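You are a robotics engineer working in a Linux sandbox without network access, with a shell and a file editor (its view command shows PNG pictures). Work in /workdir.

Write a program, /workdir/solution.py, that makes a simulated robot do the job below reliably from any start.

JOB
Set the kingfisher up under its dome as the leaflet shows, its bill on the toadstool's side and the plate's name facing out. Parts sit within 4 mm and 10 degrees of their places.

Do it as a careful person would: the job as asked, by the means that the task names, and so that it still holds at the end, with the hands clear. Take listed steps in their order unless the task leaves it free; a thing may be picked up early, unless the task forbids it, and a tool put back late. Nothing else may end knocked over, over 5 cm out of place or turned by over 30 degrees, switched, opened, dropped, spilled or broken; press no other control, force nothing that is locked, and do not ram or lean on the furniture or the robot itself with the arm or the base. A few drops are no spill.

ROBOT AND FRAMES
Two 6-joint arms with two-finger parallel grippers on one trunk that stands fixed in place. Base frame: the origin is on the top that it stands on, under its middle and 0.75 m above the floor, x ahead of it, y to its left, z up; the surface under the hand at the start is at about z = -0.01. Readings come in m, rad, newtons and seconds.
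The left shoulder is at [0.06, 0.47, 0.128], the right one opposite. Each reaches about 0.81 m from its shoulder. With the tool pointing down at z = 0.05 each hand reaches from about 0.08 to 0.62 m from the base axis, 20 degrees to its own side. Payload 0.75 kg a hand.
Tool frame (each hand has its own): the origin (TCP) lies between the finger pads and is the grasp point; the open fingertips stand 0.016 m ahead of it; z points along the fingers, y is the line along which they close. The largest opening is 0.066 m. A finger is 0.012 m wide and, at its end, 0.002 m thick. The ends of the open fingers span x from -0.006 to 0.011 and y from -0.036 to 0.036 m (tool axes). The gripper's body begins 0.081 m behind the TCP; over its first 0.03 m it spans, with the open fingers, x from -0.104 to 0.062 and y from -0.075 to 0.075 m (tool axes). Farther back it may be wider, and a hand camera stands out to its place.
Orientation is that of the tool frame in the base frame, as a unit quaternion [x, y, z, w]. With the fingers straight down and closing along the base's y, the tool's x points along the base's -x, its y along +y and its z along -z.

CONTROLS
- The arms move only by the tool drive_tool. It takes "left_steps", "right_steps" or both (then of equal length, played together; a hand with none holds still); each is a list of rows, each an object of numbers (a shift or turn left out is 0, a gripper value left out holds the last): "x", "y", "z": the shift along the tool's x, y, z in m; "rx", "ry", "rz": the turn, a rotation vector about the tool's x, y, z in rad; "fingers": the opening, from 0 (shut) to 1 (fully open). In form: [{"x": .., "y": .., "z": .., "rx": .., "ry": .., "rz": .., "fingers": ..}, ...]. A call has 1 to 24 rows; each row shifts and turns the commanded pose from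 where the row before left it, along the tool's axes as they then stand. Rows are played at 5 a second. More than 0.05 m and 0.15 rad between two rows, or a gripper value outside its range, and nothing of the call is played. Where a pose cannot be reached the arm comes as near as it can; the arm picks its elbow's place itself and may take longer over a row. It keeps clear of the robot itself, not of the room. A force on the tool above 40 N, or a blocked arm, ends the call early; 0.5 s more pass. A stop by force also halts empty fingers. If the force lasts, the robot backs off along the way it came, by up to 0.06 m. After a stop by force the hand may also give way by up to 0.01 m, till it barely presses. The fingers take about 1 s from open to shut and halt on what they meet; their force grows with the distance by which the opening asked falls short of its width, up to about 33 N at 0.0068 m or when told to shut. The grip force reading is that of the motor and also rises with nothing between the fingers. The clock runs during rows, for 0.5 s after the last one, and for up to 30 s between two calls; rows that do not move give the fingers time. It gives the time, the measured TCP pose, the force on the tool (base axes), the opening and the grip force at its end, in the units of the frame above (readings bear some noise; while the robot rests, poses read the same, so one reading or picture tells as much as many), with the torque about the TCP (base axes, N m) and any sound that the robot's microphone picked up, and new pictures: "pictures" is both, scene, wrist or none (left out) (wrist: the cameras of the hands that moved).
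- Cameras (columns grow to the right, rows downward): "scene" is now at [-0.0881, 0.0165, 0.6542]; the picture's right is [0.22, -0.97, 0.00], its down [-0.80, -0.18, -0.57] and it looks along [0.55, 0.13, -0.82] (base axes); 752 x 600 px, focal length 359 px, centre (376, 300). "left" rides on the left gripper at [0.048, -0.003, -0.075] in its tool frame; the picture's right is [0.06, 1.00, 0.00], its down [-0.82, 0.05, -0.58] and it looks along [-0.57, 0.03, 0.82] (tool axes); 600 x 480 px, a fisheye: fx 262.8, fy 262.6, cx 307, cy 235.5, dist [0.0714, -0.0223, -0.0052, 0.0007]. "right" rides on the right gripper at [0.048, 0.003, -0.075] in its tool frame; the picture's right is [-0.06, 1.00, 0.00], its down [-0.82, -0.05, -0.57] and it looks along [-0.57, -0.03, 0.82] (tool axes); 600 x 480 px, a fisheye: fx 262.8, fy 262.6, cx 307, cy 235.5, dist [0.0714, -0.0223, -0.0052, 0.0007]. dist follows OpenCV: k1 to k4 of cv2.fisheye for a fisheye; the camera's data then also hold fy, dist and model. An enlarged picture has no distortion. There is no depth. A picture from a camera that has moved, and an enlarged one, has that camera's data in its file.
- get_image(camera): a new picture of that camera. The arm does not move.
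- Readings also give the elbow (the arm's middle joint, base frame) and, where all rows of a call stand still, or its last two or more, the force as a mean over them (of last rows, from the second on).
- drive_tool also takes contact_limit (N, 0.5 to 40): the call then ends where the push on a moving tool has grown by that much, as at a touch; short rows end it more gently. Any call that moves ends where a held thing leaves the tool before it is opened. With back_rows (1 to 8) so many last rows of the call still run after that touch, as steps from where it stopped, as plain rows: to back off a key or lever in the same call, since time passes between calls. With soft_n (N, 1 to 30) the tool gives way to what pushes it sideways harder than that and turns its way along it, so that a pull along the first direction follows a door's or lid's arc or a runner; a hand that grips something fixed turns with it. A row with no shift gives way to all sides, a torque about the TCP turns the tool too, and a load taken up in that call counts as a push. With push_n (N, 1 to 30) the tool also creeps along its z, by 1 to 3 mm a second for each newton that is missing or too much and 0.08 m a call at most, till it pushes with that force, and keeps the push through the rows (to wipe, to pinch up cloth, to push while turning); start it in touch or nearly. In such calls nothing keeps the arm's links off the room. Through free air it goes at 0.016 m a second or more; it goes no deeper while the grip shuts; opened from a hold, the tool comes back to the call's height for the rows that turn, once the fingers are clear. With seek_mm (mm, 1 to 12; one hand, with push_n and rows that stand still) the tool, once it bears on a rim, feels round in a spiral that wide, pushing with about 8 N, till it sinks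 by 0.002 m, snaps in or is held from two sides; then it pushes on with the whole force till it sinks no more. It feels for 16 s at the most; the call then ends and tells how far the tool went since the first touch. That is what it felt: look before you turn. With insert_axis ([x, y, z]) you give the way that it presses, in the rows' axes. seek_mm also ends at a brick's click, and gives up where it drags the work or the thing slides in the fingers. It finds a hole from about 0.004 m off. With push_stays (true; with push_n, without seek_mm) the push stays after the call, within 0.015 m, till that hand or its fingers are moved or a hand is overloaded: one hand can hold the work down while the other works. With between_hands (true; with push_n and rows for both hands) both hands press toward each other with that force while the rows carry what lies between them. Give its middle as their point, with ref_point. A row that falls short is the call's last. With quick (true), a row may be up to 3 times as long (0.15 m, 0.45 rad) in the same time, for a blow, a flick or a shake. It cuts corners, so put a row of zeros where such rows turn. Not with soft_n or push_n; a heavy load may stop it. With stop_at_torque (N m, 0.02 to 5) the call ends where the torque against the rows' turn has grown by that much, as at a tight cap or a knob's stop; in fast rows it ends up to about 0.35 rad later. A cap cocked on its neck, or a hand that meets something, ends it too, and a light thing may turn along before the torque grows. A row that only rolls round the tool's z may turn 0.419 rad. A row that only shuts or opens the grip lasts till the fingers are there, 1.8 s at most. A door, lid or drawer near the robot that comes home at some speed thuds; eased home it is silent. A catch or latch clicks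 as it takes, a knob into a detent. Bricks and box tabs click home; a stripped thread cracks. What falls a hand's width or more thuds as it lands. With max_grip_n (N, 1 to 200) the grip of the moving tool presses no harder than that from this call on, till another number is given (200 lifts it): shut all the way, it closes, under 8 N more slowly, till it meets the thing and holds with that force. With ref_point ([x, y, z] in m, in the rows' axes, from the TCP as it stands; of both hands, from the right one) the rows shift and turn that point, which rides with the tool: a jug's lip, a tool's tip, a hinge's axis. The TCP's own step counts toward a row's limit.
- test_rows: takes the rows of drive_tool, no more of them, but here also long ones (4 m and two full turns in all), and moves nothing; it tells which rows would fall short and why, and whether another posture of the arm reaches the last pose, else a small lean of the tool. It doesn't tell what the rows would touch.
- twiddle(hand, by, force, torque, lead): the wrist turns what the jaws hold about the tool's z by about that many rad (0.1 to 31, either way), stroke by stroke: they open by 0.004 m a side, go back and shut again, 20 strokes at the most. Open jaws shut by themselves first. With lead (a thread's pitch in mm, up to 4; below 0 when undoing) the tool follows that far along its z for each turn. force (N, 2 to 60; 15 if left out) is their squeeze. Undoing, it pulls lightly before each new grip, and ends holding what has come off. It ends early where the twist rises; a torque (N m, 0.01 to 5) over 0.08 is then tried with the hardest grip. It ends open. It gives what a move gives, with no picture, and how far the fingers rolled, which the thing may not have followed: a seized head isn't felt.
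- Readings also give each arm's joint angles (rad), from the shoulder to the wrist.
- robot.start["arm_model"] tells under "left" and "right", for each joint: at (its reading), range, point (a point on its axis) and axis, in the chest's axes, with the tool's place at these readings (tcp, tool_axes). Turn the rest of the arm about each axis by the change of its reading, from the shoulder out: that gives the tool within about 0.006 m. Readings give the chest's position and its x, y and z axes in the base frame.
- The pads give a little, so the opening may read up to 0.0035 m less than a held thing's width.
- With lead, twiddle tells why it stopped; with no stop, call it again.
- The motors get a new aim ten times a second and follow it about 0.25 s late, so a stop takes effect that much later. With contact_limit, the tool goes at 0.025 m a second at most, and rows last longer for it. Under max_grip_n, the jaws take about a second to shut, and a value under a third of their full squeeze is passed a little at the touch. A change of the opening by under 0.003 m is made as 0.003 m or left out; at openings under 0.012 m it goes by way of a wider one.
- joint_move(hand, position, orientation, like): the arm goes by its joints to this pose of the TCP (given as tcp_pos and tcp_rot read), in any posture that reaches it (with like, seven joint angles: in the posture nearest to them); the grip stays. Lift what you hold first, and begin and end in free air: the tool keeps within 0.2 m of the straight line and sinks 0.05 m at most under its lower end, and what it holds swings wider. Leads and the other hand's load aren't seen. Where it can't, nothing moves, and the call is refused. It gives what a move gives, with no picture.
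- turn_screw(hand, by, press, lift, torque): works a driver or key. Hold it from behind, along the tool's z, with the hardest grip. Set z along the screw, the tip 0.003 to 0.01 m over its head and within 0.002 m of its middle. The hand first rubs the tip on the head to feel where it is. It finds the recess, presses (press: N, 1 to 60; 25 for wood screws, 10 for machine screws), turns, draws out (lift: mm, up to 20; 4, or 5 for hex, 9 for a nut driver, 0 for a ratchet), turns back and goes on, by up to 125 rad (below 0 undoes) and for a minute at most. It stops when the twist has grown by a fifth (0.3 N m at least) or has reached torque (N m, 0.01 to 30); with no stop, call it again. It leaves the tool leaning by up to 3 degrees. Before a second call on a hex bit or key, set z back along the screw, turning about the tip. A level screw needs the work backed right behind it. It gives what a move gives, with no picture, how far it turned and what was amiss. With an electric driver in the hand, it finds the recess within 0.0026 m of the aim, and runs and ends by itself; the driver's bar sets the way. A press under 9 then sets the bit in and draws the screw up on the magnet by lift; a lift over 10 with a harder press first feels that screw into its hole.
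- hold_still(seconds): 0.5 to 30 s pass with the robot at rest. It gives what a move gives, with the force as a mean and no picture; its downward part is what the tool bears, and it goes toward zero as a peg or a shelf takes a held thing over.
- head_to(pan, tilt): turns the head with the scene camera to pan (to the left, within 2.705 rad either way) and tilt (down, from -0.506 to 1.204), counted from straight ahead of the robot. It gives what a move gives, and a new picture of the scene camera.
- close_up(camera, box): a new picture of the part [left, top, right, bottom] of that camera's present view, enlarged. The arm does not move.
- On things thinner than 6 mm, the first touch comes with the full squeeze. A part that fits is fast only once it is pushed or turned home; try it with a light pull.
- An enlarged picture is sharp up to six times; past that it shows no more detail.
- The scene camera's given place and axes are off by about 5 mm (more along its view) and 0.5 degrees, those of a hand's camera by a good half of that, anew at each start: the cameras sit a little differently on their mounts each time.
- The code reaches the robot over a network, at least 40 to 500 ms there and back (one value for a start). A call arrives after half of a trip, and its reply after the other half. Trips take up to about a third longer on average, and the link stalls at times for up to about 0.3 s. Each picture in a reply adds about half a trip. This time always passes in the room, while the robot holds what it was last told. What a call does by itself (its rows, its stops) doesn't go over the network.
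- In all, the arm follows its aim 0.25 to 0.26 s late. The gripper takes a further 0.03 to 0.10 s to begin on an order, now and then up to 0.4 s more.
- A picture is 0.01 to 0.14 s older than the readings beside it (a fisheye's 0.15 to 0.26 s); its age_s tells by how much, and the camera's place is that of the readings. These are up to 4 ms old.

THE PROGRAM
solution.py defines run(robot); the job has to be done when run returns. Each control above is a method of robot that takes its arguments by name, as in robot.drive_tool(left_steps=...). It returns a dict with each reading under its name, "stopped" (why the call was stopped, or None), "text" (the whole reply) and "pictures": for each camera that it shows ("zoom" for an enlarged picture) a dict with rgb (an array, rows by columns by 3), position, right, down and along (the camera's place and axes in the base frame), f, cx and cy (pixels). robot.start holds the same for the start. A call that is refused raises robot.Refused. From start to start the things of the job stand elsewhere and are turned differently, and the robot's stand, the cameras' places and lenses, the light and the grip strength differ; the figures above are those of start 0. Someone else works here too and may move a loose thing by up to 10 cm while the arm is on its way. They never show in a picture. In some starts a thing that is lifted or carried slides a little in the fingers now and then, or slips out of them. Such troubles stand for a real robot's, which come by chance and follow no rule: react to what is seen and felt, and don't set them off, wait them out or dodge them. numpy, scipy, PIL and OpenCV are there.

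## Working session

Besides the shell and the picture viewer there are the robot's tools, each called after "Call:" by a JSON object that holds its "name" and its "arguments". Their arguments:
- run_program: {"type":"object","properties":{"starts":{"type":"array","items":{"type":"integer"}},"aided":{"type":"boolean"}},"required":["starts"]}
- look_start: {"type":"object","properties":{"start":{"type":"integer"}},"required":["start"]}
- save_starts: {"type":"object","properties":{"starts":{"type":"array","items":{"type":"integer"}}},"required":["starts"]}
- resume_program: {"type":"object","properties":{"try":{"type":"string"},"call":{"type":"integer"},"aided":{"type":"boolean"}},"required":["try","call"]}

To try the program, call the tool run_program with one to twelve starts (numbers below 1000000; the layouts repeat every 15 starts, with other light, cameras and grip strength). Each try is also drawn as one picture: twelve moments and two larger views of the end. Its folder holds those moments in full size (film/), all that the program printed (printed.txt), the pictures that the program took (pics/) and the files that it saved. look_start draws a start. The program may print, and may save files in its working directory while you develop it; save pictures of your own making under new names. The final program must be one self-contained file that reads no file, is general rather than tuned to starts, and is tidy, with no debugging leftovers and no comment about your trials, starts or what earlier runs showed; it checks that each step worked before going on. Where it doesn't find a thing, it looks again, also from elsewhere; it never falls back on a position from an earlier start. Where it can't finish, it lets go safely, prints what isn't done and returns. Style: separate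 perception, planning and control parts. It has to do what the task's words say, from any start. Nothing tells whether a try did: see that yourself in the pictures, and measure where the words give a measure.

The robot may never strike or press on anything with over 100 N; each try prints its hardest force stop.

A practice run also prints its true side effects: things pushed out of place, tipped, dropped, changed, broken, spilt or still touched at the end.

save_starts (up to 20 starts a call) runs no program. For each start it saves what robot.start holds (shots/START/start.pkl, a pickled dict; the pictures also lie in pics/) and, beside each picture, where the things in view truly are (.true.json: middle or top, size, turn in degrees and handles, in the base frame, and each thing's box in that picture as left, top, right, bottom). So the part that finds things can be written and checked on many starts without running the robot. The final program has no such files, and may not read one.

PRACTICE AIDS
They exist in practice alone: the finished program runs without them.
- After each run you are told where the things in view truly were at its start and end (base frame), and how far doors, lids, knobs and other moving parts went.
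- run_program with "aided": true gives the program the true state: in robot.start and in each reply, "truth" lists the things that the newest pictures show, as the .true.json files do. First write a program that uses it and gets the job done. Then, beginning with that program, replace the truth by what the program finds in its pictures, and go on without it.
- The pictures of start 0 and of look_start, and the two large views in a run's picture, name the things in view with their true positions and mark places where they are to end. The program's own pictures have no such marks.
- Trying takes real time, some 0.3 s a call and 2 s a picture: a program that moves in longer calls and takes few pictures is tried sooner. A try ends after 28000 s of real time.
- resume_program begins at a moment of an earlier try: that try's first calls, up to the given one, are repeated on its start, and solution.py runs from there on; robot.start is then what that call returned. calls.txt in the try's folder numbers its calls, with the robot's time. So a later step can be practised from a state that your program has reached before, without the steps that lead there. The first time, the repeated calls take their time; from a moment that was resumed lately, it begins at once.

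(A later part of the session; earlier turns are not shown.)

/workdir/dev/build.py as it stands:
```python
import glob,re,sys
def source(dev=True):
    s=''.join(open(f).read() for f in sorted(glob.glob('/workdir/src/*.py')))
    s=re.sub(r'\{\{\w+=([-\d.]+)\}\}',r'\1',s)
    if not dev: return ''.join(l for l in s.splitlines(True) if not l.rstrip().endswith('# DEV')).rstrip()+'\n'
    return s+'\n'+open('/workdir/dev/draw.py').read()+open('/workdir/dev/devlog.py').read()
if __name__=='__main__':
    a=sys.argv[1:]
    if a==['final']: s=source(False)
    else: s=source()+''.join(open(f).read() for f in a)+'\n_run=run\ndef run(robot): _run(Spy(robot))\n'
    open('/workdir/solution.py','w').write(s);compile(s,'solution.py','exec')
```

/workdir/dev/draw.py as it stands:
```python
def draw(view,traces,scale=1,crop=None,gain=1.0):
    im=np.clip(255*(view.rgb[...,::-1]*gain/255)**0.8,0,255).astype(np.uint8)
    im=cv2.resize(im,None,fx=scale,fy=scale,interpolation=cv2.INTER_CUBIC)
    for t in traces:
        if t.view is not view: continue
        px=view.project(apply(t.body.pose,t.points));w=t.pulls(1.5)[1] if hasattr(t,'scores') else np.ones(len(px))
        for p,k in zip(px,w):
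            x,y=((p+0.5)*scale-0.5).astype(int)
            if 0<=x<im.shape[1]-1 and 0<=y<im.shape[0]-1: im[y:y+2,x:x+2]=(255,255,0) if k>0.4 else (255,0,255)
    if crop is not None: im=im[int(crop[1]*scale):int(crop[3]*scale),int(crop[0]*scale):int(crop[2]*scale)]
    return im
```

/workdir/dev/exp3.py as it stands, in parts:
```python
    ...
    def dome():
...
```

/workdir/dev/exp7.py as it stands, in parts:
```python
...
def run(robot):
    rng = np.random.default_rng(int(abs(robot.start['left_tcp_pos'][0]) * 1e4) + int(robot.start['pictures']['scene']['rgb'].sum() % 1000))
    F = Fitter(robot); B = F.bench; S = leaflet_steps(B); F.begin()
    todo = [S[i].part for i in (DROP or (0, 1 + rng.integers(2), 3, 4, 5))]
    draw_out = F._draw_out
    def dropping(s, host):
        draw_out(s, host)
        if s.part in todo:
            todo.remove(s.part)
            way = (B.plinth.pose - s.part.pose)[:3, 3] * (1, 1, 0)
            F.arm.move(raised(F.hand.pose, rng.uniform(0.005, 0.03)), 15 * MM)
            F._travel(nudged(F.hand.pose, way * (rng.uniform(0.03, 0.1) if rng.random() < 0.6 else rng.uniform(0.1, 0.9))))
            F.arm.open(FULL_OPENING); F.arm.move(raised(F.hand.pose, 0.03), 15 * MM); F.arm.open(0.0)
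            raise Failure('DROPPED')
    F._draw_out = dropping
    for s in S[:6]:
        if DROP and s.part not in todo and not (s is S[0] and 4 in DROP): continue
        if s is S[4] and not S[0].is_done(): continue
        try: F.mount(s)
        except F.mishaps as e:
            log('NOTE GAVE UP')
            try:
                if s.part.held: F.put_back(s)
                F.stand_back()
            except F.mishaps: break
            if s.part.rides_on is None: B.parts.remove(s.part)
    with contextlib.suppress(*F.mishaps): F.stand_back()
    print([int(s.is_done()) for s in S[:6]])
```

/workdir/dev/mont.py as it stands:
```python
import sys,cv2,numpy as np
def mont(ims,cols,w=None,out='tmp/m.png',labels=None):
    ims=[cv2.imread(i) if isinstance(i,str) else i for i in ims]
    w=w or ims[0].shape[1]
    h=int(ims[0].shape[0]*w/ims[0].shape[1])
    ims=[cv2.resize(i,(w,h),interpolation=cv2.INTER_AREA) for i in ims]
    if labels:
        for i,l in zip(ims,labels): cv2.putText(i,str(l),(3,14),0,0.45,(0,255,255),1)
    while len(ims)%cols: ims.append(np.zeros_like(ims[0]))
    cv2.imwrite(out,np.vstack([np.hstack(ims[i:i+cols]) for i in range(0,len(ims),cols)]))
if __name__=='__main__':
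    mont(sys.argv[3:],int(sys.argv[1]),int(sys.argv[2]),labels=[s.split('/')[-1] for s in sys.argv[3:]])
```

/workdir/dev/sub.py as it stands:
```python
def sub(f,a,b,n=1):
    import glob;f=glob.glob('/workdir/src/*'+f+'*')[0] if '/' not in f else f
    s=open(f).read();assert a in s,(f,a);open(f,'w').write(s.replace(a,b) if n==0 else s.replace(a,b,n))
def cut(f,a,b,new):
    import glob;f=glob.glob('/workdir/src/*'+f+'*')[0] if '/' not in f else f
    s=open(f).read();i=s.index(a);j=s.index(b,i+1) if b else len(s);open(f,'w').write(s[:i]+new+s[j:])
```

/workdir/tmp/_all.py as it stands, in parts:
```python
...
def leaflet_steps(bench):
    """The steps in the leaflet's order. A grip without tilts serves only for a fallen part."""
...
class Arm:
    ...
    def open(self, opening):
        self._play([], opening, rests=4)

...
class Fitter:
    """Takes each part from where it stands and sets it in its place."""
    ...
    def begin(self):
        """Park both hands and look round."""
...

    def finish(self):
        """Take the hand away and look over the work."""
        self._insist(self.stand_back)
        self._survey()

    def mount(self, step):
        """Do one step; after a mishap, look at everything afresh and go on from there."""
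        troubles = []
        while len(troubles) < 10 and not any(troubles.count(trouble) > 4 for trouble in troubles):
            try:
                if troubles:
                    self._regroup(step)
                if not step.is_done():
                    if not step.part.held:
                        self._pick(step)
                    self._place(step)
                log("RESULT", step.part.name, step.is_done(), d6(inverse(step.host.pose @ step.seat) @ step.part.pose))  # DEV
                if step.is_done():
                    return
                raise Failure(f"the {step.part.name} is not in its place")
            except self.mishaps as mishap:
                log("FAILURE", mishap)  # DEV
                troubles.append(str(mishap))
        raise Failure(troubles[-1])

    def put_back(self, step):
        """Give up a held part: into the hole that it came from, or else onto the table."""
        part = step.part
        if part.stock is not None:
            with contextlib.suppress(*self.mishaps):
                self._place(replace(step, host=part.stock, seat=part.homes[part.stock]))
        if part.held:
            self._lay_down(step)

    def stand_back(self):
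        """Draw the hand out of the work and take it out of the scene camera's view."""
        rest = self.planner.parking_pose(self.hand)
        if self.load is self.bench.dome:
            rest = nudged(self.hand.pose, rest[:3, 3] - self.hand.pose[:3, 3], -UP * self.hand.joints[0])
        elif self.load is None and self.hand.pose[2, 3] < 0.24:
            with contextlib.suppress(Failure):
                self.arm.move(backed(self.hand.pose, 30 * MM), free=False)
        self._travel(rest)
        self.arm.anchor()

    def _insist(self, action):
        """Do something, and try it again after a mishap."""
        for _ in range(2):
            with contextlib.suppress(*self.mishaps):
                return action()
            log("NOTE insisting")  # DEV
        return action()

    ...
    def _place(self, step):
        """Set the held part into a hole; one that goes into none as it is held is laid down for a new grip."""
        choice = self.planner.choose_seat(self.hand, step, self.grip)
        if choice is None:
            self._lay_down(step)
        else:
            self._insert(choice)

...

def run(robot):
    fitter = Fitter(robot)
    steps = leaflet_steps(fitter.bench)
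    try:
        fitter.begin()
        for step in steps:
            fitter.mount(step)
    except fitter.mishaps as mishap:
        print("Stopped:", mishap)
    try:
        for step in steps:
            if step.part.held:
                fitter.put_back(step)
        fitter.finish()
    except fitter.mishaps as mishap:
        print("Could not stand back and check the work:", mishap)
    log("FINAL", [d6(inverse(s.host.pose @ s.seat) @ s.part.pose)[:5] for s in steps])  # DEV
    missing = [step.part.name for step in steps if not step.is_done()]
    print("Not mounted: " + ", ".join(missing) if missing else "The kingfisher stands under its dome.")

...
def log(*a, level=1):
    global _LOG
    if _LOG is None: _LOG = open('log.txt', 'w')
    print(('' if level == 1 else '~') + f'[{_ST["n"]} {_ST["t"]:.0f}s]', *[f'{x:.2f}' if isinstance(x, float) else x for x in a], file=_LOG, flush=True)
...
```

Call:
{"name": "run_program", "arguments": {"starts": [62,66,67,68,69,70,71,72,73,74,75,79]}}

```text
start 62: the program ran to its end; ended at 488 s after 325 calls; force stops 0; side effects: none; picture: runs/035_start62/film.png
truly, at the start (base frame, m): stump middle [0.216, 0.459, 0.025], turned -110.0 degrees; bulrush middle [0.382, 0.413, 0.06], turned -91.0 degrees; bulrush middle [0.381, 0.353, 0.06], turned -91.0 degrees; toadstool middle [0.38, 0.293, 0.026], turned -91.0 degrees; wired kingfisher middle [0.196, 0.404, 0.045], turned -110.0 degrees; kingfisher plate middle [0.164, 0.319, 0.021], turned -110.0 degrees; knobbed dome middle [0.259, -0.097, 0.087], turned -64.0 degrees; bird block middle [0.19, 0.389, 0.005], turned -110.0 degrees; groundwork block middle [0.381, 0.353, 0.005], turned -91.0 degrees; mossy plinth middle [0.302, 0.146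, 0.008], turned -90.0 degrees; kingfisher leaflet middle [0.539, 0.218, 0.125], turned -89.0 degrees
truly, at the end (base frame, m): stump middle [0.302, 0.14, 0.031], turned -91.0 degrees; bulrush middle [0.338, 0.12, 0.066], turned -136.0 degrees; bulrush middle [0.338, 0.168, 0.066], turned -122.0 degrees; toadstool middle [0.265, 0.166, 0.032], turned -121.0 degrees; wired kingfisher middle [0.302, 0.156, 0.083], turned -91.0 degrees; kingfisher plate middle [0.224, 0.147, 0.02], turned -90.0 degrees; knobbed dome middle [0.302, 0.144, 0.11], turned -66.0 degrees; groundwork block middle [0.381, 0.354, 0.005], turned -91.0 degrees; bird block middle [0.212, 0.379, 0.005], turned -110.0 degrees; kingfisher leaflet middle [0.539, 0.218, 0.125], turned -89.0 degrees
The kingfisher stands under its dome.

start 66: the program ran to its end; ended at 576 s after 309 calls; force stops 0; side effects: none; picture: runs/035_start66/film.png
truly, at the start (base frame, m): stump middle [0.195, 0.449, 0.026], turned -87.0 degrees; bulrush middle [0.361, 0.374, 0.06], turned -55.0 degrees; bulrush middle [0.396, 0.324, 0.06], turned -55.0 degrees; toadstool middle [0.43, 0.275, 0.027], turned -55.0 degrees; wired kingfisher middle [0.198, 0.39, 0.045], turned -87.0 degrees; kingfisher plate middle [0.202, 0.299, 0.022], turned -87.0 degrees; knobbed dome middle [0.212, -0.064, 0.088], turned -93.0 degrees; groundwork block middle [0.396, 0.324, 0.005], turned -55.0 degrees; bird block middle [0.199, 0.374, 0.005], turned -87.0 degrees; mossy plinth middle [0.318, 0.11, 0.008], turned -92.0 degrees
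truly, at the end (base frame, m): stump middle [0.318, 0.104, 0.032], turned -93.0 degrees; bulrush middle [0.353, 0.083, 0.066], turned -93.0 degrees; bulrush middle [0.355, 0.131, 0.066], turned -77.0 degrees; toadstool middle [0.28, 0.131, 0.033], turned -92.0 degrees; wired kingfisher middle [0.319, 0.12, 0.083], turned -93.0 degrees; kingfisher plate middle [0.24, 0.113, 0.021], turned -93.0 degrees; knobbed dome middle [0.319, 0.111, 0.111], turned -77.0 degrees; bird block middle [0.223, 0.367, 0.005], turned -87.0 degrees; groundwork block middle [0.394, 0.324, 0.005], turned -55.0 degrees
The kingfisher stands under its dome.

start 67: the program ran to its end; ended at 449 s after 312 calls; force stops 0; side effects: none; picture: runs/035_start67/film.png
truly, at the start (base frame, m): stump middle [0.112, 0.331, 0.024], turned -82.0 degrees; bulrush middle [0.234, 0.348, 0.058], turned -48.0 degrees; bulrush middle [0.274, 0.303, 0.058], turned -48.0 degrees; toadstool middle [0.314, 0.259, 0.025], turned -48.0 degrees; wired kingfisher middle [0.121, 0.272, 0.043], turned -82.0 degrees; kingfisher plate middle [0.133, 0.182, 0.02], turned -82.0 degrees; knobbed dome middle [0.242, -0.138, 0.086], turned -106.0 degrees; groundwork block middle [0.274, 0.303, 0.003], turned -48.0 degrees; bird block middle [0.123, 0.256, 0.003], turned -82.0 degrees; kingfisher leaflet middle [0.634, 0.155, 0.124], turned -92.0 degrees; mossy plinth middle [0.318, 0.067, 0.006], turned -87.0 degrees
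truly, at the end (base frame, m): stump middle [0.319, 0.061, 0.03], turned -87.0 degrees; bulrush middle [0.355, 0.043, 0.064], turned -72.0 degrees; bulrush middle [0.353, 0.09, 0.064], turned -70.0 degrees; toadstool middle [0.279, 0.085, 0.031], turned -72.0 degrees; wired kingfisher middle [0.318, 0.076, 0.081], turned -87.0 degrees; kingfisher plate middle [0.24, 0.063, 0.019], turned -87.0 degrees; knobbed dome middle [0.318, 0.067, 0.109], turned -87.0 degrees; groundwork block middle [0.274, 0.303, 0.003], turned -49.0 degrees
The kingfisher stands under its dome.

start 68: the program ran to its end; ended at 473 s after 340 calls; force stops 0; side effects: none; picture: runs/035_start68/film.png
truly, at the start (base frame, m): stump middle [0.17, 0.377, 0.032], turned -134.0 degrees; bulrush middle [0.458, 0.217, 0.067], turned -153.0 degrees; bulrush middle [0.404, 0.19, 0.067], turned -153.0 degrees; toadstool middle [0.351, 0.163, 0.033], turned -153.0 degrees; wired kingfisher middle [0.13, 0.334, 0.052], turned -134.0 degrees; kingfisher plate middle [0.067, 0.269, 0.028], turned -134.0 degrees; knobbed dome middle [0.101, -0.131, 0.094], turned -142.0 degrees; groundwork block middle [0.404, 0.19, 0.012], turned -153.0 degrees; bird block middle [0.119, 0.323, 0.012], turned -134.0 degrees
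truly, at the end (base frame, m): stump middle [0.169, 0.086, 0.038], turned -127.0 degrees; bulrush middle [0.185, 0.048, 0.073], turned 173.0 degrees; bulrush middle [0.215, 0.085, 0.073], turned -171.0 degrees; toadstool middle [0.156, 0.13, 0.039], turned -173.0 degrees; wired kingfisher middle [0.179, 0.098, 0.09], turned -127.0 degrees; kingfisher plate middle [0.112, 0.139, 0.027], turned -128.0 degrees; knobbed dome middle [0.174, 0.09, 0.117], turned -137.0 degrees; kingfisher leaflet middle [0.477, -0.065, 0.132], turned -130.0 degrees; bird block middle [0.133, 0.3, 0.012], turned -133.0 degrees
The kingfisher stands under its dome.

start 69: the program ran to its end; ended at 451 s after 288 calls; force stops 0; side effects: none; picture: runs/035_start69/film.png
truly, at the start (base frame, m): stump middle [0.22, 0.447, 0.027], turned -97.0 degrees; bulrush middle [0.387, 0.37, 0.062], turned -130.0 degrees; bulrush middle [0.348, 0.324, 0.062], turned -130.0 degrees; toadstool middle [0.309, 0.278, 0.028], turned -130.0 degrees; wired kingfisher middle [0.213, 0.388, 0.046], turned -97.0 degrees; kingfisher plate middle [0.203, 0.298, 0.023], turned -97.0 degrees; knobbed dome middle [0.262, -0.104, 0.089], turned -126.0 degrees; bird block middle [0.212, 0.373, 0.007], turned -97.0 degrees; groundwork block middle [0.348, 0.324, 0.007], turned -130.0 degrees; mossy plinth middle [0.334, 0.132, 0.01], turned -92.0 degrees; kingfisher leaflet middle [0.578, 0.14, 0.127], turned -93.0 degrees
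truly, at the end (base frame, m): stump middle [0.334, 0.126, 0.033], turned -92.0 degrees; bulrush middle [0.369, 0.104, 0.068], turned -165.0 degrees; bulrush middle [0.371, 0.153, 0.068], turned -152.0 degrees; toadstool middle [0.297, 0.153, 0.034], turned -137.0 degrees; wired kingfisher middle [0.335, 0.141, 0.084], turned -92.0 degrees; kingfisher plate middle [0.256, 0.135, 0.022], turned -93.0 degrees; knobbed dome middle [0.333, 0.13, 0.112], turned -102.0 degrees; bird block middle [0.212, 0.373, 0.007], turned -97.0 degrees; groundwork block middle [0.347, 0.325, 0.007], turned -131.0 degrees
The kingfisher stands under its dome.

start 70: the program ran to its end; ended at 467 s after 303 calls; force stops 0; side effects: none; picture: runs/035_start70/film.png
truly, at the start (base frame, m): stump middle [0.189, 0.361, 0.031], turned -90.0 degrees; bulrush middle [0.375, 0.385, 0.065], turned -124.0 degrees; bulrush middle [0.341, 0.336, 0.065], turned -124.0 degrees; toadstool middle [0.307, 0.286, 0.032], turned -124.0 degrees; wired kingfisher middle [0.189, 0.302, 0.05], turned -90.0 degrees; kingfisher plate middle [0.188, 0.211, 0.027], turned -90.0 degrees; knobbed dome middle [0.285, -0.086, 0.093], turned -78.0 degrees; groundwork block middle [0.341, 0.336, 0.01], turned -124.0 degrees; bird block middle [0.189, 0.286, 0.01], turned -90.0 degrees
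truly, at the end (base frame, m): stump middle [0.323, 0.111, 0.037], turned -95.0 degrees; bulrush middle [0.357, 0.088, 0.071], turned -154.0 degrees; bulrush middle [0.361, 0.136, 0.071], turned -140.0 degrees; toadstool middle [0.287, 0.141, 0.038], turned -140.0 degrees; wired kingfisher middle [0.324, 0.126, 0.088], turned -95.0 degrees; kingfisher plate middle [0.245, 0.124, 0.026], turned -95.0 degrees; knobbed dome middle [0.323, 0.117, 0.116], turned -66.0 degrees; groundwork block middle [0.341, 0.335, 0.01], turned -124.0 degrees; bird block middle [0.188, 0.286, 0.01], turned -90.0 degrees
The kingfisher stands under its dome.

start 71: the program ran to its end; ended at 618 s after 384 calls; force stops 0; side effects: none; picture: runs/035_start71/film.png
truly, at the start (base frame, m): stump middle [0.206, 0.464, 0.023], turned -82.0 degrees; bulrush middle [0.336, 0.422, 0.058], turned -87.0 degrees; bulrush middle [0.339, 0.363, 0.058], turned -87.0 degrees; toadstool middle [0.342, 0.303, 0.024], turned -87.0 degrees; wired kingfisher middle [0.213, 0.405, 0.042], turned -82.0 degrees; kingfisher plate middle [0.225, 0.315, 0.019], turned -82.0 degrees; knobbed dome middle [0.284, -0.04, 0.085], turned -81.0 degrees; groundwork block middle [0.339, 0.363, 0.003], turned -87.0 degrees; bird block middle [0.215, 0.39, 0.003], turned -82.0 degrees; kingfisher leaflet middle [0.593, 0.25, 0.123], turned -79.0 degrees; mossy plinth middle [0.284, 0.156, 0.006], turned -84.0 degrees
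truly, at the end (base frame, m): stump middle [0.284, 0.15, 0.029], turned -84.0 degrees; bulrush middle [0.323, 0.133, 0.064], turned -128.0 degrees; bulrush middle [0.317, 0.181, 0.064], turned -112.0 degrees; toadstool middle [0.244, 0.171, 0.03], turned -113.0 degrees; wired kingfisher middle [0.283, 0.165, 0.08], turned -84.0 degrees; kingfisher plate middle [0.206, 0.147, 0.018], turned -83.0 degrees; knobbed dome middle [0.285, 0.155, 0.108], turned -59.0 degrees; bird block middle [0.24, 0.396, 0.003], turned -82.0 degrees; groundwork block middle [0.338, 0.361, 0.003], turned -87.0 degrees; kingfisher leaflet middle [0.593, 0.25, 0.123], turned -79.0 degrees
The kingfisher stands under its dome.

start 72: the program ran to its end; ended at 634 s after 388 calls; force stops 0; side effects: none; picture: runs/035_start72/film.png
truly, at the start (base frame, m): stump middle [0.135, 0.273, 0.028], turned -90.0 degrees; bulrush middle [0.306, 0.347, 0.063], turned -81.0 degrees; bulrush middle [0.316, 0.288, 0.063], turned -81.0 degrees; toadstool middle [0.325, 0.228, 0.029], turned -81.0 degrees; wired kingfisher middle [0.135, 0.213, 0.048], turned -90.0 degrees; kingfisher plate middle [0.135, 0.123, 0.024], turned -90.0 degrees; knobbed dome middle [0.251, -0.141, 0.09], turned -75.0 degrees; groundwork block middle [0.316, 0.288, 0.008], turned -81.0 degrees; bird block middle [0.135, 0.198, 0.008], turned -90.0 degrees; kingfisher leaflet middle [0.542, 0.185, 0.128], turned -97.0 degrees; mossy plinth middle [0.302, 0.078, 0.011], turned -85.0 degrees
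truly, at the end (base frame, m): stump middle [0.302, 0.072, 0.034], turned -87.0 degrees; bulrush middle [0.34, 0.055, 0.069], turned -118.0 degrees; bulrush middle [0.336, 0.103, 0.069], turned -102.0 degrees; toadstool middle [0.262, 0.095, 0.035], turned -101.0 degrees; wired kingfisher middle [0.301, 0.088, 0.086], turned -87.0 degrees; kingfisher plate middle [0.224, 0.072, 0.023], turned -84.0 degrees; knobbed dome middle [0.302, 0.076, 0.113], turned -75.0 degrees; groundwork block middle [0.317, 0.287, 0.008], turned -81.0 degrees
The kingfisher stands under its dome.

start 73: the program ran to its end; ended at 599 s after 346 calls; force stops 0; side effects: none; picture: runs/035_start73/film.png
truly, at the start (base frame, m): stump middle [0.139, 0.291, 0.024], turned -103.0 degrees; bulrush middle [0.319, 0.295, 0.059], turned -53.0 degrees; bulrush middle [0.355, 0.247, 0.059], turned -53.0 degrees; toadstool middle [0.392, 0.199, 0.025], turned -53.0 degrees; wired kingfisher middle [0.126, 0.234, 0.043], turned -103.0 degrees; kingfisher plate middle [0.106, 0.145, 0.02], turned -103.0 degrees; knobbed dome middle [0.236, -0.162, 0.086], turned -79.0 degrees; groundwork block middle [0.355, 0.247, 0.004], turned -53.0 degrees; bird block middle [0.122, 0.218, 0.004], turned -103.0 degrees
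truly, at the end (base frame, m): stump middle [0.317, 0.024, 0.03], turned -89.0 degrees; bulrush middle [0.353, 0.005, 0.065], turned -71.0 degrees; bulrush middle [0.351, 0.053, 0.065], turned -73.0 degrees; toadstool middle [0.278, 0.049, 0.031], turned -73.0 degrees; wired kingfisher middle [0.316, 0.04, 0.081], turned -89.0 degrees; kingfisher plate middle [0.238, 0.028, 0.019], turned -88.0 degrees; knobbed dome middle [0.317, 0.028, 0.109], turned -77.0 degrees; groundwork block middle [0.356, 0.247, 0.004], turned -53.0 degrees
The kingfisher stands under its dome.

start 74: the program ran to its end; ended at 591 s after 336 calls; force stops 0; side effects: none; picture: runs/035_start74/film.png
truly, at the start (base frame, m): stump middle [0.219, 0.452, 0.024], turned -76.0 degrees; bulrush middle [0.464, 0.429, 0.059], turned -127.0 degrees; bulrush middle [0.428, 0.381, 0.059], turned -127.0 degrees; toadstool middle [0.393, 0.333, 0.025], turned -127.0 degrees; wired kingfisher middle [0.233, 0.395, 0.044], turned -76.0 degrees; kingfisher plate middle [0.255, 0.307, 0.02], turned -76.0 degrees; knobbed dome middle [0.28, -0.055, 0.086], turned -86.0 degrees; bird block middle [0.237, 0.379, 0.004], turned -76.0 degrees; groundwork block middle [0.428, 0.381, 0.004], turned -127.0 degrees; mossy plinth middle [0.333, 0.145, 0.007], turned -91.0 degrees; kingfisher leaflet middle [0.633, 0.239, 0.124], turned -88.0 degrees
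truly, at the end (base frame, m): stump middle [0.334, 0.139, 0.03], turned -91.0 degrees; bulrush middle [0.369, 0.119, 0.065], turned -166.0 degrees; bulrush middle [0.37, 0.166, 0.065], turned -167.0 degrees; toadstool middle [0.296, 0.166, 0.031], turned -152.0 degrees; wired kingfisher middle [0.334, 0.155, 0.082], turned -91.0 degrees; kingfisher plate middle [0.255, 0.147, 0.019], turned -92.0 degrees; knobbed dome middle [0.333, 0.145, 0.109], turned -71.0 degrees; bird block middle [0.239, 0.38, 0.004], turned -76.0 degrees; groundwork block middle [0.427, 0.381, 0.004], turned -126.0 degrees
The kingfisher stands under its dome.

start 75: the program ran to its end; ended at 521 s after 365 calls; force stops 0; side effects: none; picture: runs/035_start75/film.png
truly, at the start (base frame, m): stump middle [0.17, 0.345, 0.024], turned -101.0 degrees; bulrush middle [0.326, 0.369, 0.059], turned -109.0 degrees; bulrush middle [0.306, 0.312, 0.059], turned -109.0 degrees; toadstool middle [0.287, 0.255, 0.025], turned -109.0 degrees; wired kingfisher middle [0.159, 0.287, 0.043], turned -101.0 degrees; kingfisher plate middle [0.142, 0.197, 0.02], turned -101.0 degrees; knobbed dome middle [0.246, -0.123, 0.086], turned -120.0 degrees; groundwork block middle [0.306, 0.312, 0.004], turned -109.0 degrees; bird block middle [0.156, 0.271, 0.004], turned -101.0 degrees
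truly, at the end (base frame, m): stump middle [0.334, 0.093, 0.03], turned -93.0 degrees; bulrush middle [0.369, 0.071, 0.065], turned -138.0 degrees; bulrush middle [0.372, 0.119, 0.065], turned -125.0 degrees; toadstool middle [0.298, 0.122, 0.031], turned -123.0 degrees; wired kingfisher middle [0.335, 0.109, 0.081], turned -93.0 degrees; kingfisher plate middle [0.257, 0.105, 0.019], turned -93.0 degrees; knobbed dome middle [0.335, 0.099, 0.109], turned -109.0 degrees; groundwork block middle [0.307, 0.312, 0.004], turned -109.0 degrees; bird block middle [0.156, 0.273, 0.004], turned -101.0 degrees
The kingfisher stands under its dome.

start 79: the program ran to its end; ended at 447 s after 306 calls; force stops 0; side effects: none; picture: runs/035_start79/film.png
truly, at the start (base frame, m): stump middle [0.152, 0.361, 0.031], turned -115.0 degrees; bulrush middle [0.357, 0.343, 0.066], turned -111.0 degrees; bulrush middle [0.336, 0.287, 0.066], turned -111.0 degrees; toadstool middle [0.314, 0.231, 0.032], turned -111.0 degrees; wired kingfisher middle [0.126, 0.308, 0.05], turned -115.0 degrees; kingfisher plate middle [0.088, 0.226, 0.027], turned -115.0 degrees; knobbed dome middle [0.254, -0.141, 0.093], turned -66.0 degrees; groundwork block middle [0.336, 0.287, 0.011], turned -111.0 degrees; bird block middle [0.12, 0.293, 0.011], turned -115.0 degrees; kingfisher leaflet middle [0.558, 0.19, 0.131], turned -79.0 degrees
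truly, at the end (base frame, m): stump middle [0.304, 0.062, 0.037], turned -84.0 degrees; bulrush middle [0.342, 0.046, 0.072], turned -158.0 degrees; bulrush middle [0.336, 0.094, 0.072], turned -130.0 degrees; toadstool middle [0.263, 0.084, 0.038], turned -128.0 degrees; wired kingfisher middle [0.302, 0.078, 0.088], turned -84.0 degrees; kingfisher plate middle [0.226, 0.06, 0.026], turned -84.0 degrees; knobbed dome middle [0.303, 0.068, 0.116], turned -76.0 degrees; groundwork block middle [0.336, 0.288, 0.011], turned -111.0 degrees; bird block middle [0.136, 0.274, 0.011], turned -114.0 degrees
The kingfisher stands under its dome.
```

```bash
cd /workdir && cp -r src tmp/src_035; dev/ev 035 | cut -c1-400; python3 - <<'E'
import glob,re
import numpy as np
from numpy import array
for f in sorted(glob.glob('runs/035*/log.txt')):
    L=open(f).read().splitlines()
    a=np.array(eval([l for l in L if 'FINAL' in l][0].split('FINAL')[1]))
    p=[l for l in L if '] plinth [' in l and l[0]!='~'][-1]
    print(f[14:16],'xy',abs(a[:,:2]).max(1).round(1),'z',a[:,2].round(1),'lean',abs(a[:,3:]).max().round(1),re.findall(r', (0\.\d+)\)',p))
E
W=150 dev/lg m1_mock 38 50 | tail -9
```

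```text
62:
66:
67:
68:|274 dome r12 #0.23 t-45 llvvv+
69:
70:
71:|192 bird l12 #0.11 t20  <195:the bird block is not where it was>|206 bird l12 #0.18 t0 llllvvv+
72:|16 stump l12 #0.07 t18  <19:the bird block is not where it was>|30 stump l12 #0.07 t18  <45:stopped in row 7 (left hand): the held thing left the tool; the >|260 bird_b r12 #0.22 t20  <267:the bird block is not where it was>
73:
74:|254 dome l12 #0.13 t-45  <270:stopped in row 6 (left hand): the held thing left the tool; the >
75:
79:
62 xy [0.2 0.  0.  0.4 0.1 0.1 1.7] z [-1.   0.7 -0.3  1.2 -0.2  0.9 -0.6] lean 6.3 ['0.7', '0.14', '0.4', '0.31', '0.3', '0.48', '0.85']
66 xy [0.1 0.  0.  0.2 0.2 0.1 1.4] z [-0.7  0.3  0.1 -2.5  0.1 -1.4  0.2] lean 3.2 ['0.67', '0.11', '0.35', '0.47', '0.21', '0.43', '0.84']
67 xy [0.2 0.  0.  0.  0.1 0.1 0.3] z [-0.7 -0.1  0.1  0.2  0.1  1.8 -0.4] lean 4.4 ['0.69', '0.09', '0.32', '0.47', '0.34', '0.39', '0.84']
68 xy [0.2 0.  0.  0.  0.1 0.1 0.8] z [-0.8  0.2 -0.   0.9 -1.1  0.4 -0.5] lean 3.0 ['0.63', '0.16', '0.45', '0.2', '0.42', '0.46', '0.7']
69 xy [0.1 0.  0.  0.1 0.3 0.1 1.6] z [-0.1  0.4  0.  -2.2  0.3  2.2  0.1] lean 5.6 ['0.69', '0.19', '0.42', '0.4', '0.19', '0.44', '0.84']
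70 xy [0.1 0.  0.  0.2 0.2 0.1 0.4] z [-0.5  0.4  0.4 -2.3  0.2 -2.1  0.2] lean 3.0 ['0.69', '0.13', '0.44', '0.36', '0.19', '0.43', '0.84']
71 xy [0.2 0.  0.  0.2 0.1 0.2 1. ] z [-0.4  0.7  0.  -2.3 -0.   1.4 -0.5] lean 4.6 ['0.64', '0.08', '0.37', '0.39', '0.17', '0.44', '0.83']
72 xy [0.3 0.  0.  0.1 0.1 0.1 1.7] z [-0.7  0.  -0.4 -0.1  0.8  1.8  0.1] lean 4.8 ['0.67', '0.11', '0.32', '0.44', '0.38', '0.42', '0.83']
73 xy [0.3 0.  0.  0.2 0.1 0.1 1.7] z [-1.1  0.1  0.2 -2.2  0.3  1.   0.4] lean 5.2 ['0.69', '0.09', '0.41', '0.46', '0.24', '0.43', '0.83']
74 xy [0.1 0.  0.  0.  0.1 0.1 0.6] z [-1.4 -0.5 -0.1  0.4  0.9  1.4 -0.4] lean 2.4 ['0.69', '0.2', '0.46', '0.44', '0.33', '0.45', '0.84']
75 xy [0.2 0.  0.  0.1 0.1 0.1 0.9] z [-1.1 -0.1  0.2 -0.1  1.4  0.6 -0.1] lean 3.0 ['0.67', '0.13', '0.37', '0.48', '0.4', '0.41', '0.84']
79 xy [0.2 0.  0.  0.2 0.  0.1 0.3] z [-1.   0.1  0.  -2.3 -0.1  2.   0. ] lean 4.3 ['0.69', '0.12', '0.32', '0.48', '0.17', '0.42', '0.83']
39 line 2.50 [0.9 0.3 10.4]
42 plate sup [64 80 0 6 0 0 48 43] [0 -78.7 4.9 0.5 0.7 1] held [-0.1 -0.2 11.5] [-2.2 -5.9 5.3 0.3 -0.5 -0.7] 44.70 [0 0 0]
42 line 2.50 [-0.1 -0.1 11.9]
44 plate sup [62 0 0 41] [-0.9 -78.9 -1.6 -0.4 0 -0.1] held [0 0.3 10.9] [-2.9 -4.9 5.1 0.6 0.3 -0] 44.70 [0 0 0]
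44 lower [-0.9 -0.5 5.4] [-0 -0 -7.4]
46 plate sup [85 0 0 37] [-0.9 -79.3 -7.6 0.1 -0.3 -0.3] held [0.1 0.5 10.7] [-2.6 -4.9 4.8 0.5 -0 0] 44.70 [0 0 0]
46 lower [-0.8 -0.8 -0.6] [-0 -0 -6.4]
49 plate sup [74 0 0 0] [0 -78.5 -7 0 0 -0] held [-1.9 -7.2 54.4] [-3.4 -4.3 5.1 0.7 0.6 0.2] 57.10 [0 0 0]
49 FAILURE the plate is not where it was
```

```bash
cd /workdir && python3 - <<'E'
import sys; sys.path.insert(0,'dev')
from sub import *
cut('70_job','    def finish(self):','    def mount','')
cut('70_job','    def put_back(self','    def stand_back','''    def finish(self, undone):
        """Take the hand away; a part that it still holds goes back into its block, or else onto the table."""
        for step in undone:
            part = step.part
            if part.held and part.stock is not None:
                with contextlib.suppress(*self.mishaps):
                    self._place(replace(step, host=part.stock, seat=part.homes[part.stock]))
            if part.held:
                self._insist(self._lay_down, step)
        self._insist(self._stand_back)

''')
sub('70_job','self.stand_back','self._stand_back',0)
sub('70_job','def stand_back','def _stand_back')
sub('70_job','def _insist(self, action):','def _insist(self, action, *arguments):')
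sub('70_job','return action()','return action(*arguments)',0)
cut('70_job','def run(robot):',None,'''def run(robot):
    fitter = Fitter(robot)
    undone = leaflet_steps(fitter.bench)
    try:
        fitter.begin()
        while undone:
            fitter.mount(undone[0])
            undone.pop(0)
    except fitter.mishaps as mishap:
        print("Stopped:", mishap)
    try:
        fitter.finish(undone)
    except fitter.mishaps as mishap:
        print("The hand could not be drawn clear:", mishap)
    missing = ", ".join(step.part.name for step in undone)
    print("Not mounted: " + missing if missing else "The kingfisher stands under its dome.")
''')
E
ALL=1 W=170 dev/lg 035_start72 19 19; dev/lg 035_start72 10 28 "^[0-9]+ bird block" | cut -c1-60;  ALL=1 W=170 dev/lg 035_start72 267 267; ALL=1 W=170 dev/lg 035_start71 195 195; dev/lg 035_start71 10 204 "^[0-9]+ bird block" | cut -c1-60; ALL=1 W=170 dev/lg 034_start58 153 153; dev/sq 035_start72 | cut -c1-900; python3 dev/mont.py 4 380 runs/035_start72/snap/0019*.jpg runs/035_start72/snap/0267*.jpg runs/035_start71/snap/0195*.jpg runs/034_start58/snap/0153*.jpg
```

```text
~19 best_fit bird block [0.13, 0.8, 0.8, 0.8, 0.8, 0.8, 0.8]
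~19 best_fit stump [0.74]
~19 best_fit stump [0.74, 0.71, 0.71, 0.7, 0.7]
19 stump sup [86 74] [-75 0 -0.2 -0.1 0.5 0] held [-19.8 16.9 67.4] [2.5 18.3 11 -1.8 1.7 -0] 49.00 [4 -5 2]
~19 seen 0.83
19 FAILURE the bird block is not where it was
~267 best_fit bird block [0.12, 0.85, 0.62, 0.45]
267 bird block sup [88] [0 0 0 0 0 0] held [113.5 18.4 51.6] [8.8 -15.3 15.3 2.7 2.5 -0.6] 66.00 [0 2 4]
~267 seen 0.88
267 FAILURE the bird block is not where it was
~195 best_fit bird block [0.12, 0.03, 0.08, 0.03, 0.65, 0.66, 0.65]
~195 best_fit bird [0.5]
~195 best_fit bird [0.5, 0.48, 0.47, 0.4, 0.37]
195 bird sup [85 49] [-0.7 0 1.5 -0.3 -5.6 -0.1] held [-24.6 14.8 128.8] [-10.3 6.7 -8.2 -2.6 -5.3 -0.3] 41.60 [7 1 2]
~195 seen 0.69
195 FAILURE the bird block is not where it was
~153 best_fit bird block [0.39, 0.37, 0.36, 0.36, 0.37, 0.37, 0.31]
~153 best_fit bird [0.49]
~153 best_fit bird [0.49, 0.45, 0.44, 0.46, 0.47]
153 bird sup [29 49] [-0.6 0 0.2 -0.4 -6.5 0.3] held [-40 3.9 115.8] [9.3 4.9 -4.2 0.8 0.8 0] 42.40 [3 -6 1]
~153 seen 0.40
153 FAILURE the bird block is not where it was
== 035_start72
 | 16 stump l12 #0.07 t18  <19:bird block not where it was> | 30 stump l12 #0.07 t18  <45:stopped in row 7 (left hand): held thing left tool; > | 61 stump l12 #0.09 t24 lvvv+ | 101 bulrus l12 #0.01 t25 lvvv+ | 139 bulrus l12 #0.01 t25 llvvv+ | 184 toadst l12 #0.12 t20 lvvv+ | 217 bird l12 #0.14 t20 lvv+ | 260 bird_b r12 #0.22 t20  <267:bird block not where it was> | 279 plate l12 #0.15 t20 lvvvvvvv+ | 323 dome l12 #0.25 t-55 llvvv+
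```

View /workdir/tmp/m.png

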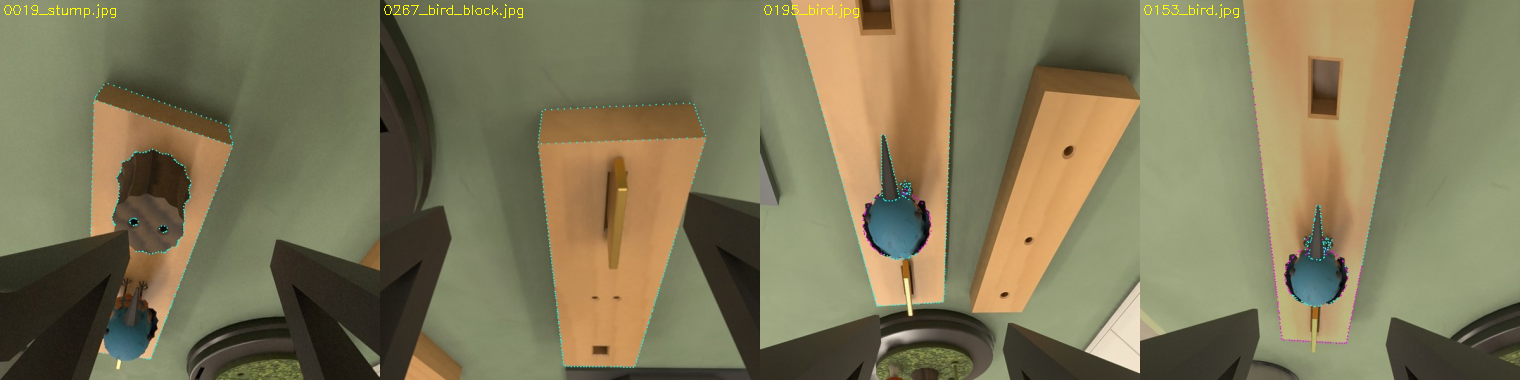

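```bash
cd /workdir && sed -i 's/F\.stand_back()/F._stand_back()/g; s/if s.part.held: F.put_back(s)/F.finish([s])/' dev/exp7.py; W=130 dev/lg 035_start72 40 62 "stump|FAIL" | grep -v block; python3 dev/build.py final; python3 dev/lint.py; wc -l solution.py; awk 'length>120' solution.py | wc -l; grep -n -E "log\(|snap\(|DEV|print\(|open\(\"|open\('" solution.py | grep -v "np.log" ; grep -n "#" solution.py | grep -v -- "-----"; sed -n 1,125p solution.py
```

```text
40 stump sup [84 73] [-74.9 -0 -0.2 0 0.7 -0] held [0.3 -0.7 21.8] [10.7 14 8.9 -0.1 2.6 0.4] 49.00 [0 0 4]
43 stump sup [85 73] [-73.7 1.3 19.6 0.5 0.4 1] held [0.8 -0.2 20.8] [10.8 14.1 9.2 -0.4 2.6 0] 28.50 [2 -1 -6]
44 seat stump plinth 0.04 [-52.8 30.9 88 -20.3 49.1 58]
45 FAILURE the arm was stopped: stopped in row 7 (left hand): the held thing left the tool; the commanded pose is now the measured
57 shows stump plinth 0.00 [314.6 71.6 15.7 0.6 0.1 -85.1]
59 shows stump None 0.75 [152.5 286 24.9 -0.1 0.2 -87.5]
61 grip stump left 12.00 0.09 [-41.2 -1.3 132.1 -26.1 60.8 125.8] tilt 24.00
2153 lines
unused ['_', 'run']
seen_from {'eye'}
undefined set()
2153 solution.py
0
2147:        print("Stopped:", mishap)
2151:        print("The hand could not be drawn clear:", mishap)
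2153:    print("Not mounted: " + missing if missing else "The kingfisher stands under its dome.")
30:# Geometry: poses are 4 x 4 matrices
109:# Perception: shapes, built from convex solids and measured in millimetres
262:# Limits of each colour's log brightness, log red/green and log blue/green.
287:# Places on the plinth, in mm from the middle of the moss; the plate's slot is on the -y side.
412:# Perception: fitting shapes to the edges in pictures
693:# Perception: searching for things whose place is not known
886:# Perception: a part that has fallen
962:# Perception: the cameras, and where the hand truly is
1076:# Perception: everything on the table
1352:# Planning: the arm's kinematics
1420:# Planning: the steps, the grips and the ways between them
1716:# Control: moving a soft arm exactly
1832:# Control: doing the steps
"""Mounts the kingfisher under its dome: stump, bulrushes, toadstool, bird, plate, dome.

Perception fits solid models of the things to the edges in the pictures; this gives the things'
poses and also the hand's true one. Planning chooses grips and free ways among these models.
Control leads the soft arms there in short moves, each checked by a new look.
"""

import contextlib
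import itertools
from dataclasses import dataclass, replace

import cv2
import numpy as np
from scipy.ndimage import gaussian_filter1d, uniform_filter1d
from scipy.spatial import ConvexHull
from scipy.spatial.transform import Rotation

MM = 0.001
DEG = np.pi / 180
UP = np.array([0.0, 0.0, 1.0])
IDENTITY = np.eye(4)
HALF_TURN = np.diag([-1.0, -1.0, 1.0, 1.0])


class Failure(Exception):
    """A step did not work."""


# ----------------------------------------------------------------------------
# Geometry: poses are 4 x 4 matrices
# ----------------------------------------------------------------------------

def pose_of(position=(0, 0, 0), turn=(0, 0, 0)):
    pose = np.eye(4)
    pose[:3, :3] = Rotation.from_rotvec(turn).as_matrix()
    pose[:3, 3] = position
    return pose


def upright(position, yaw):
    return pose_of(position, (0, 0, yaw))


def inverse(pose):
    result = np.eye(4)
    result[:3, :3] = pose[:3, :3].T
    result[:3, 3] = -pose[:3, :3].T @ pose[:3, 3]
    return result


def apply(pose, points):
    return np.asarray(points) @ pose[:3, :3].T + pose[:3, 3]


def nudged(pose, shift=(0, 0, 0), turn=(0, 0, 0)):
    """The pose shifted, and turned about its own origin, along the base's axes."""
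    result = pose_of(pose[:3, 3] + shift, turn)
    result[:3, :3] = result[:3, :3] @ pose[:3, :3]
    return result


def carried(pose, origin, target):
    """The pose shifted and turned, along the base's axes, as far as `target` is from `origin`."""
    result = target @ inverse(origin) @ pose
    result[:3, 3] = (pose + target - origin)[:3, 3]
    return result


def raised(pose, height):
    return nudged(pose, UP * height)


def backed(pose, distance):
    return pose @ pose_of(-UP * distance)


def difference(pose, other):
    """The shift and turn (six numbers, base axes) that take `other` to `pose`."""
    turn = Rotation.from_matrix(pose[:3, :3] @ other[:3, :3].T).as_rotvec()
    return np.r_[pose[:3, 3] - other[:3, 3], turn]


def length(vector):
    return np.linalg.norm(vector, axis=-1)


def extent(move):
    """One size for a shift and turn, in which a radian counts as 0.3 m."""
    return max(length(move[:3]), 0.3 * length(move[3:]))


def unit(vector):
    return vector / np.maximum(length(vector), 1e-12)[..., None]


def yaw_of(pose):
    return np.arctan2(pose[1, 0] - pose[0, 1], pose[0, 0] + pose[1, 1])


def lean_of(pose):
    return np.arccos(np.clip(pose[2, 2], -1, 1))


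def wrapped(angle):
    return (angle + np.pi) % (2 * np.pi) - np.pi


# ----------------------------------------------------------------------------
# Perception: shapes, built from convex solids and measured in millimetres
# ----------------------------------------------------------------------------

class Edges:
    """Points along edges, each with its direction and the normals of its two faces."""

    def __init__(self, starts, ends, first, second, colour, creases):
        spans = ends - starts
        spacing = max(0.5 * MM, np.ptp(starts, axis=0).max() / 80)
        counts = np.ceil(length(spans) / spacing).astype(int)
        edge = np.repeat(np.arange(len(spans)), counts)
        along = np.concatenate([(np.arange(n) + 0.5) / n for n in counts])
        self.points = starts[edge] + along[:, None] * spans[edge]
        self.tangents = unit(spans)[edge]
        self.first, self.second = first[edge], second[edge]
        self.creases = creases[edge]
        self.colour = colour
```

```bash
cd /workdir && cp -r src tmp/src_036; cp solution.py tmp/final_036.py
```

```text
(no output)
```

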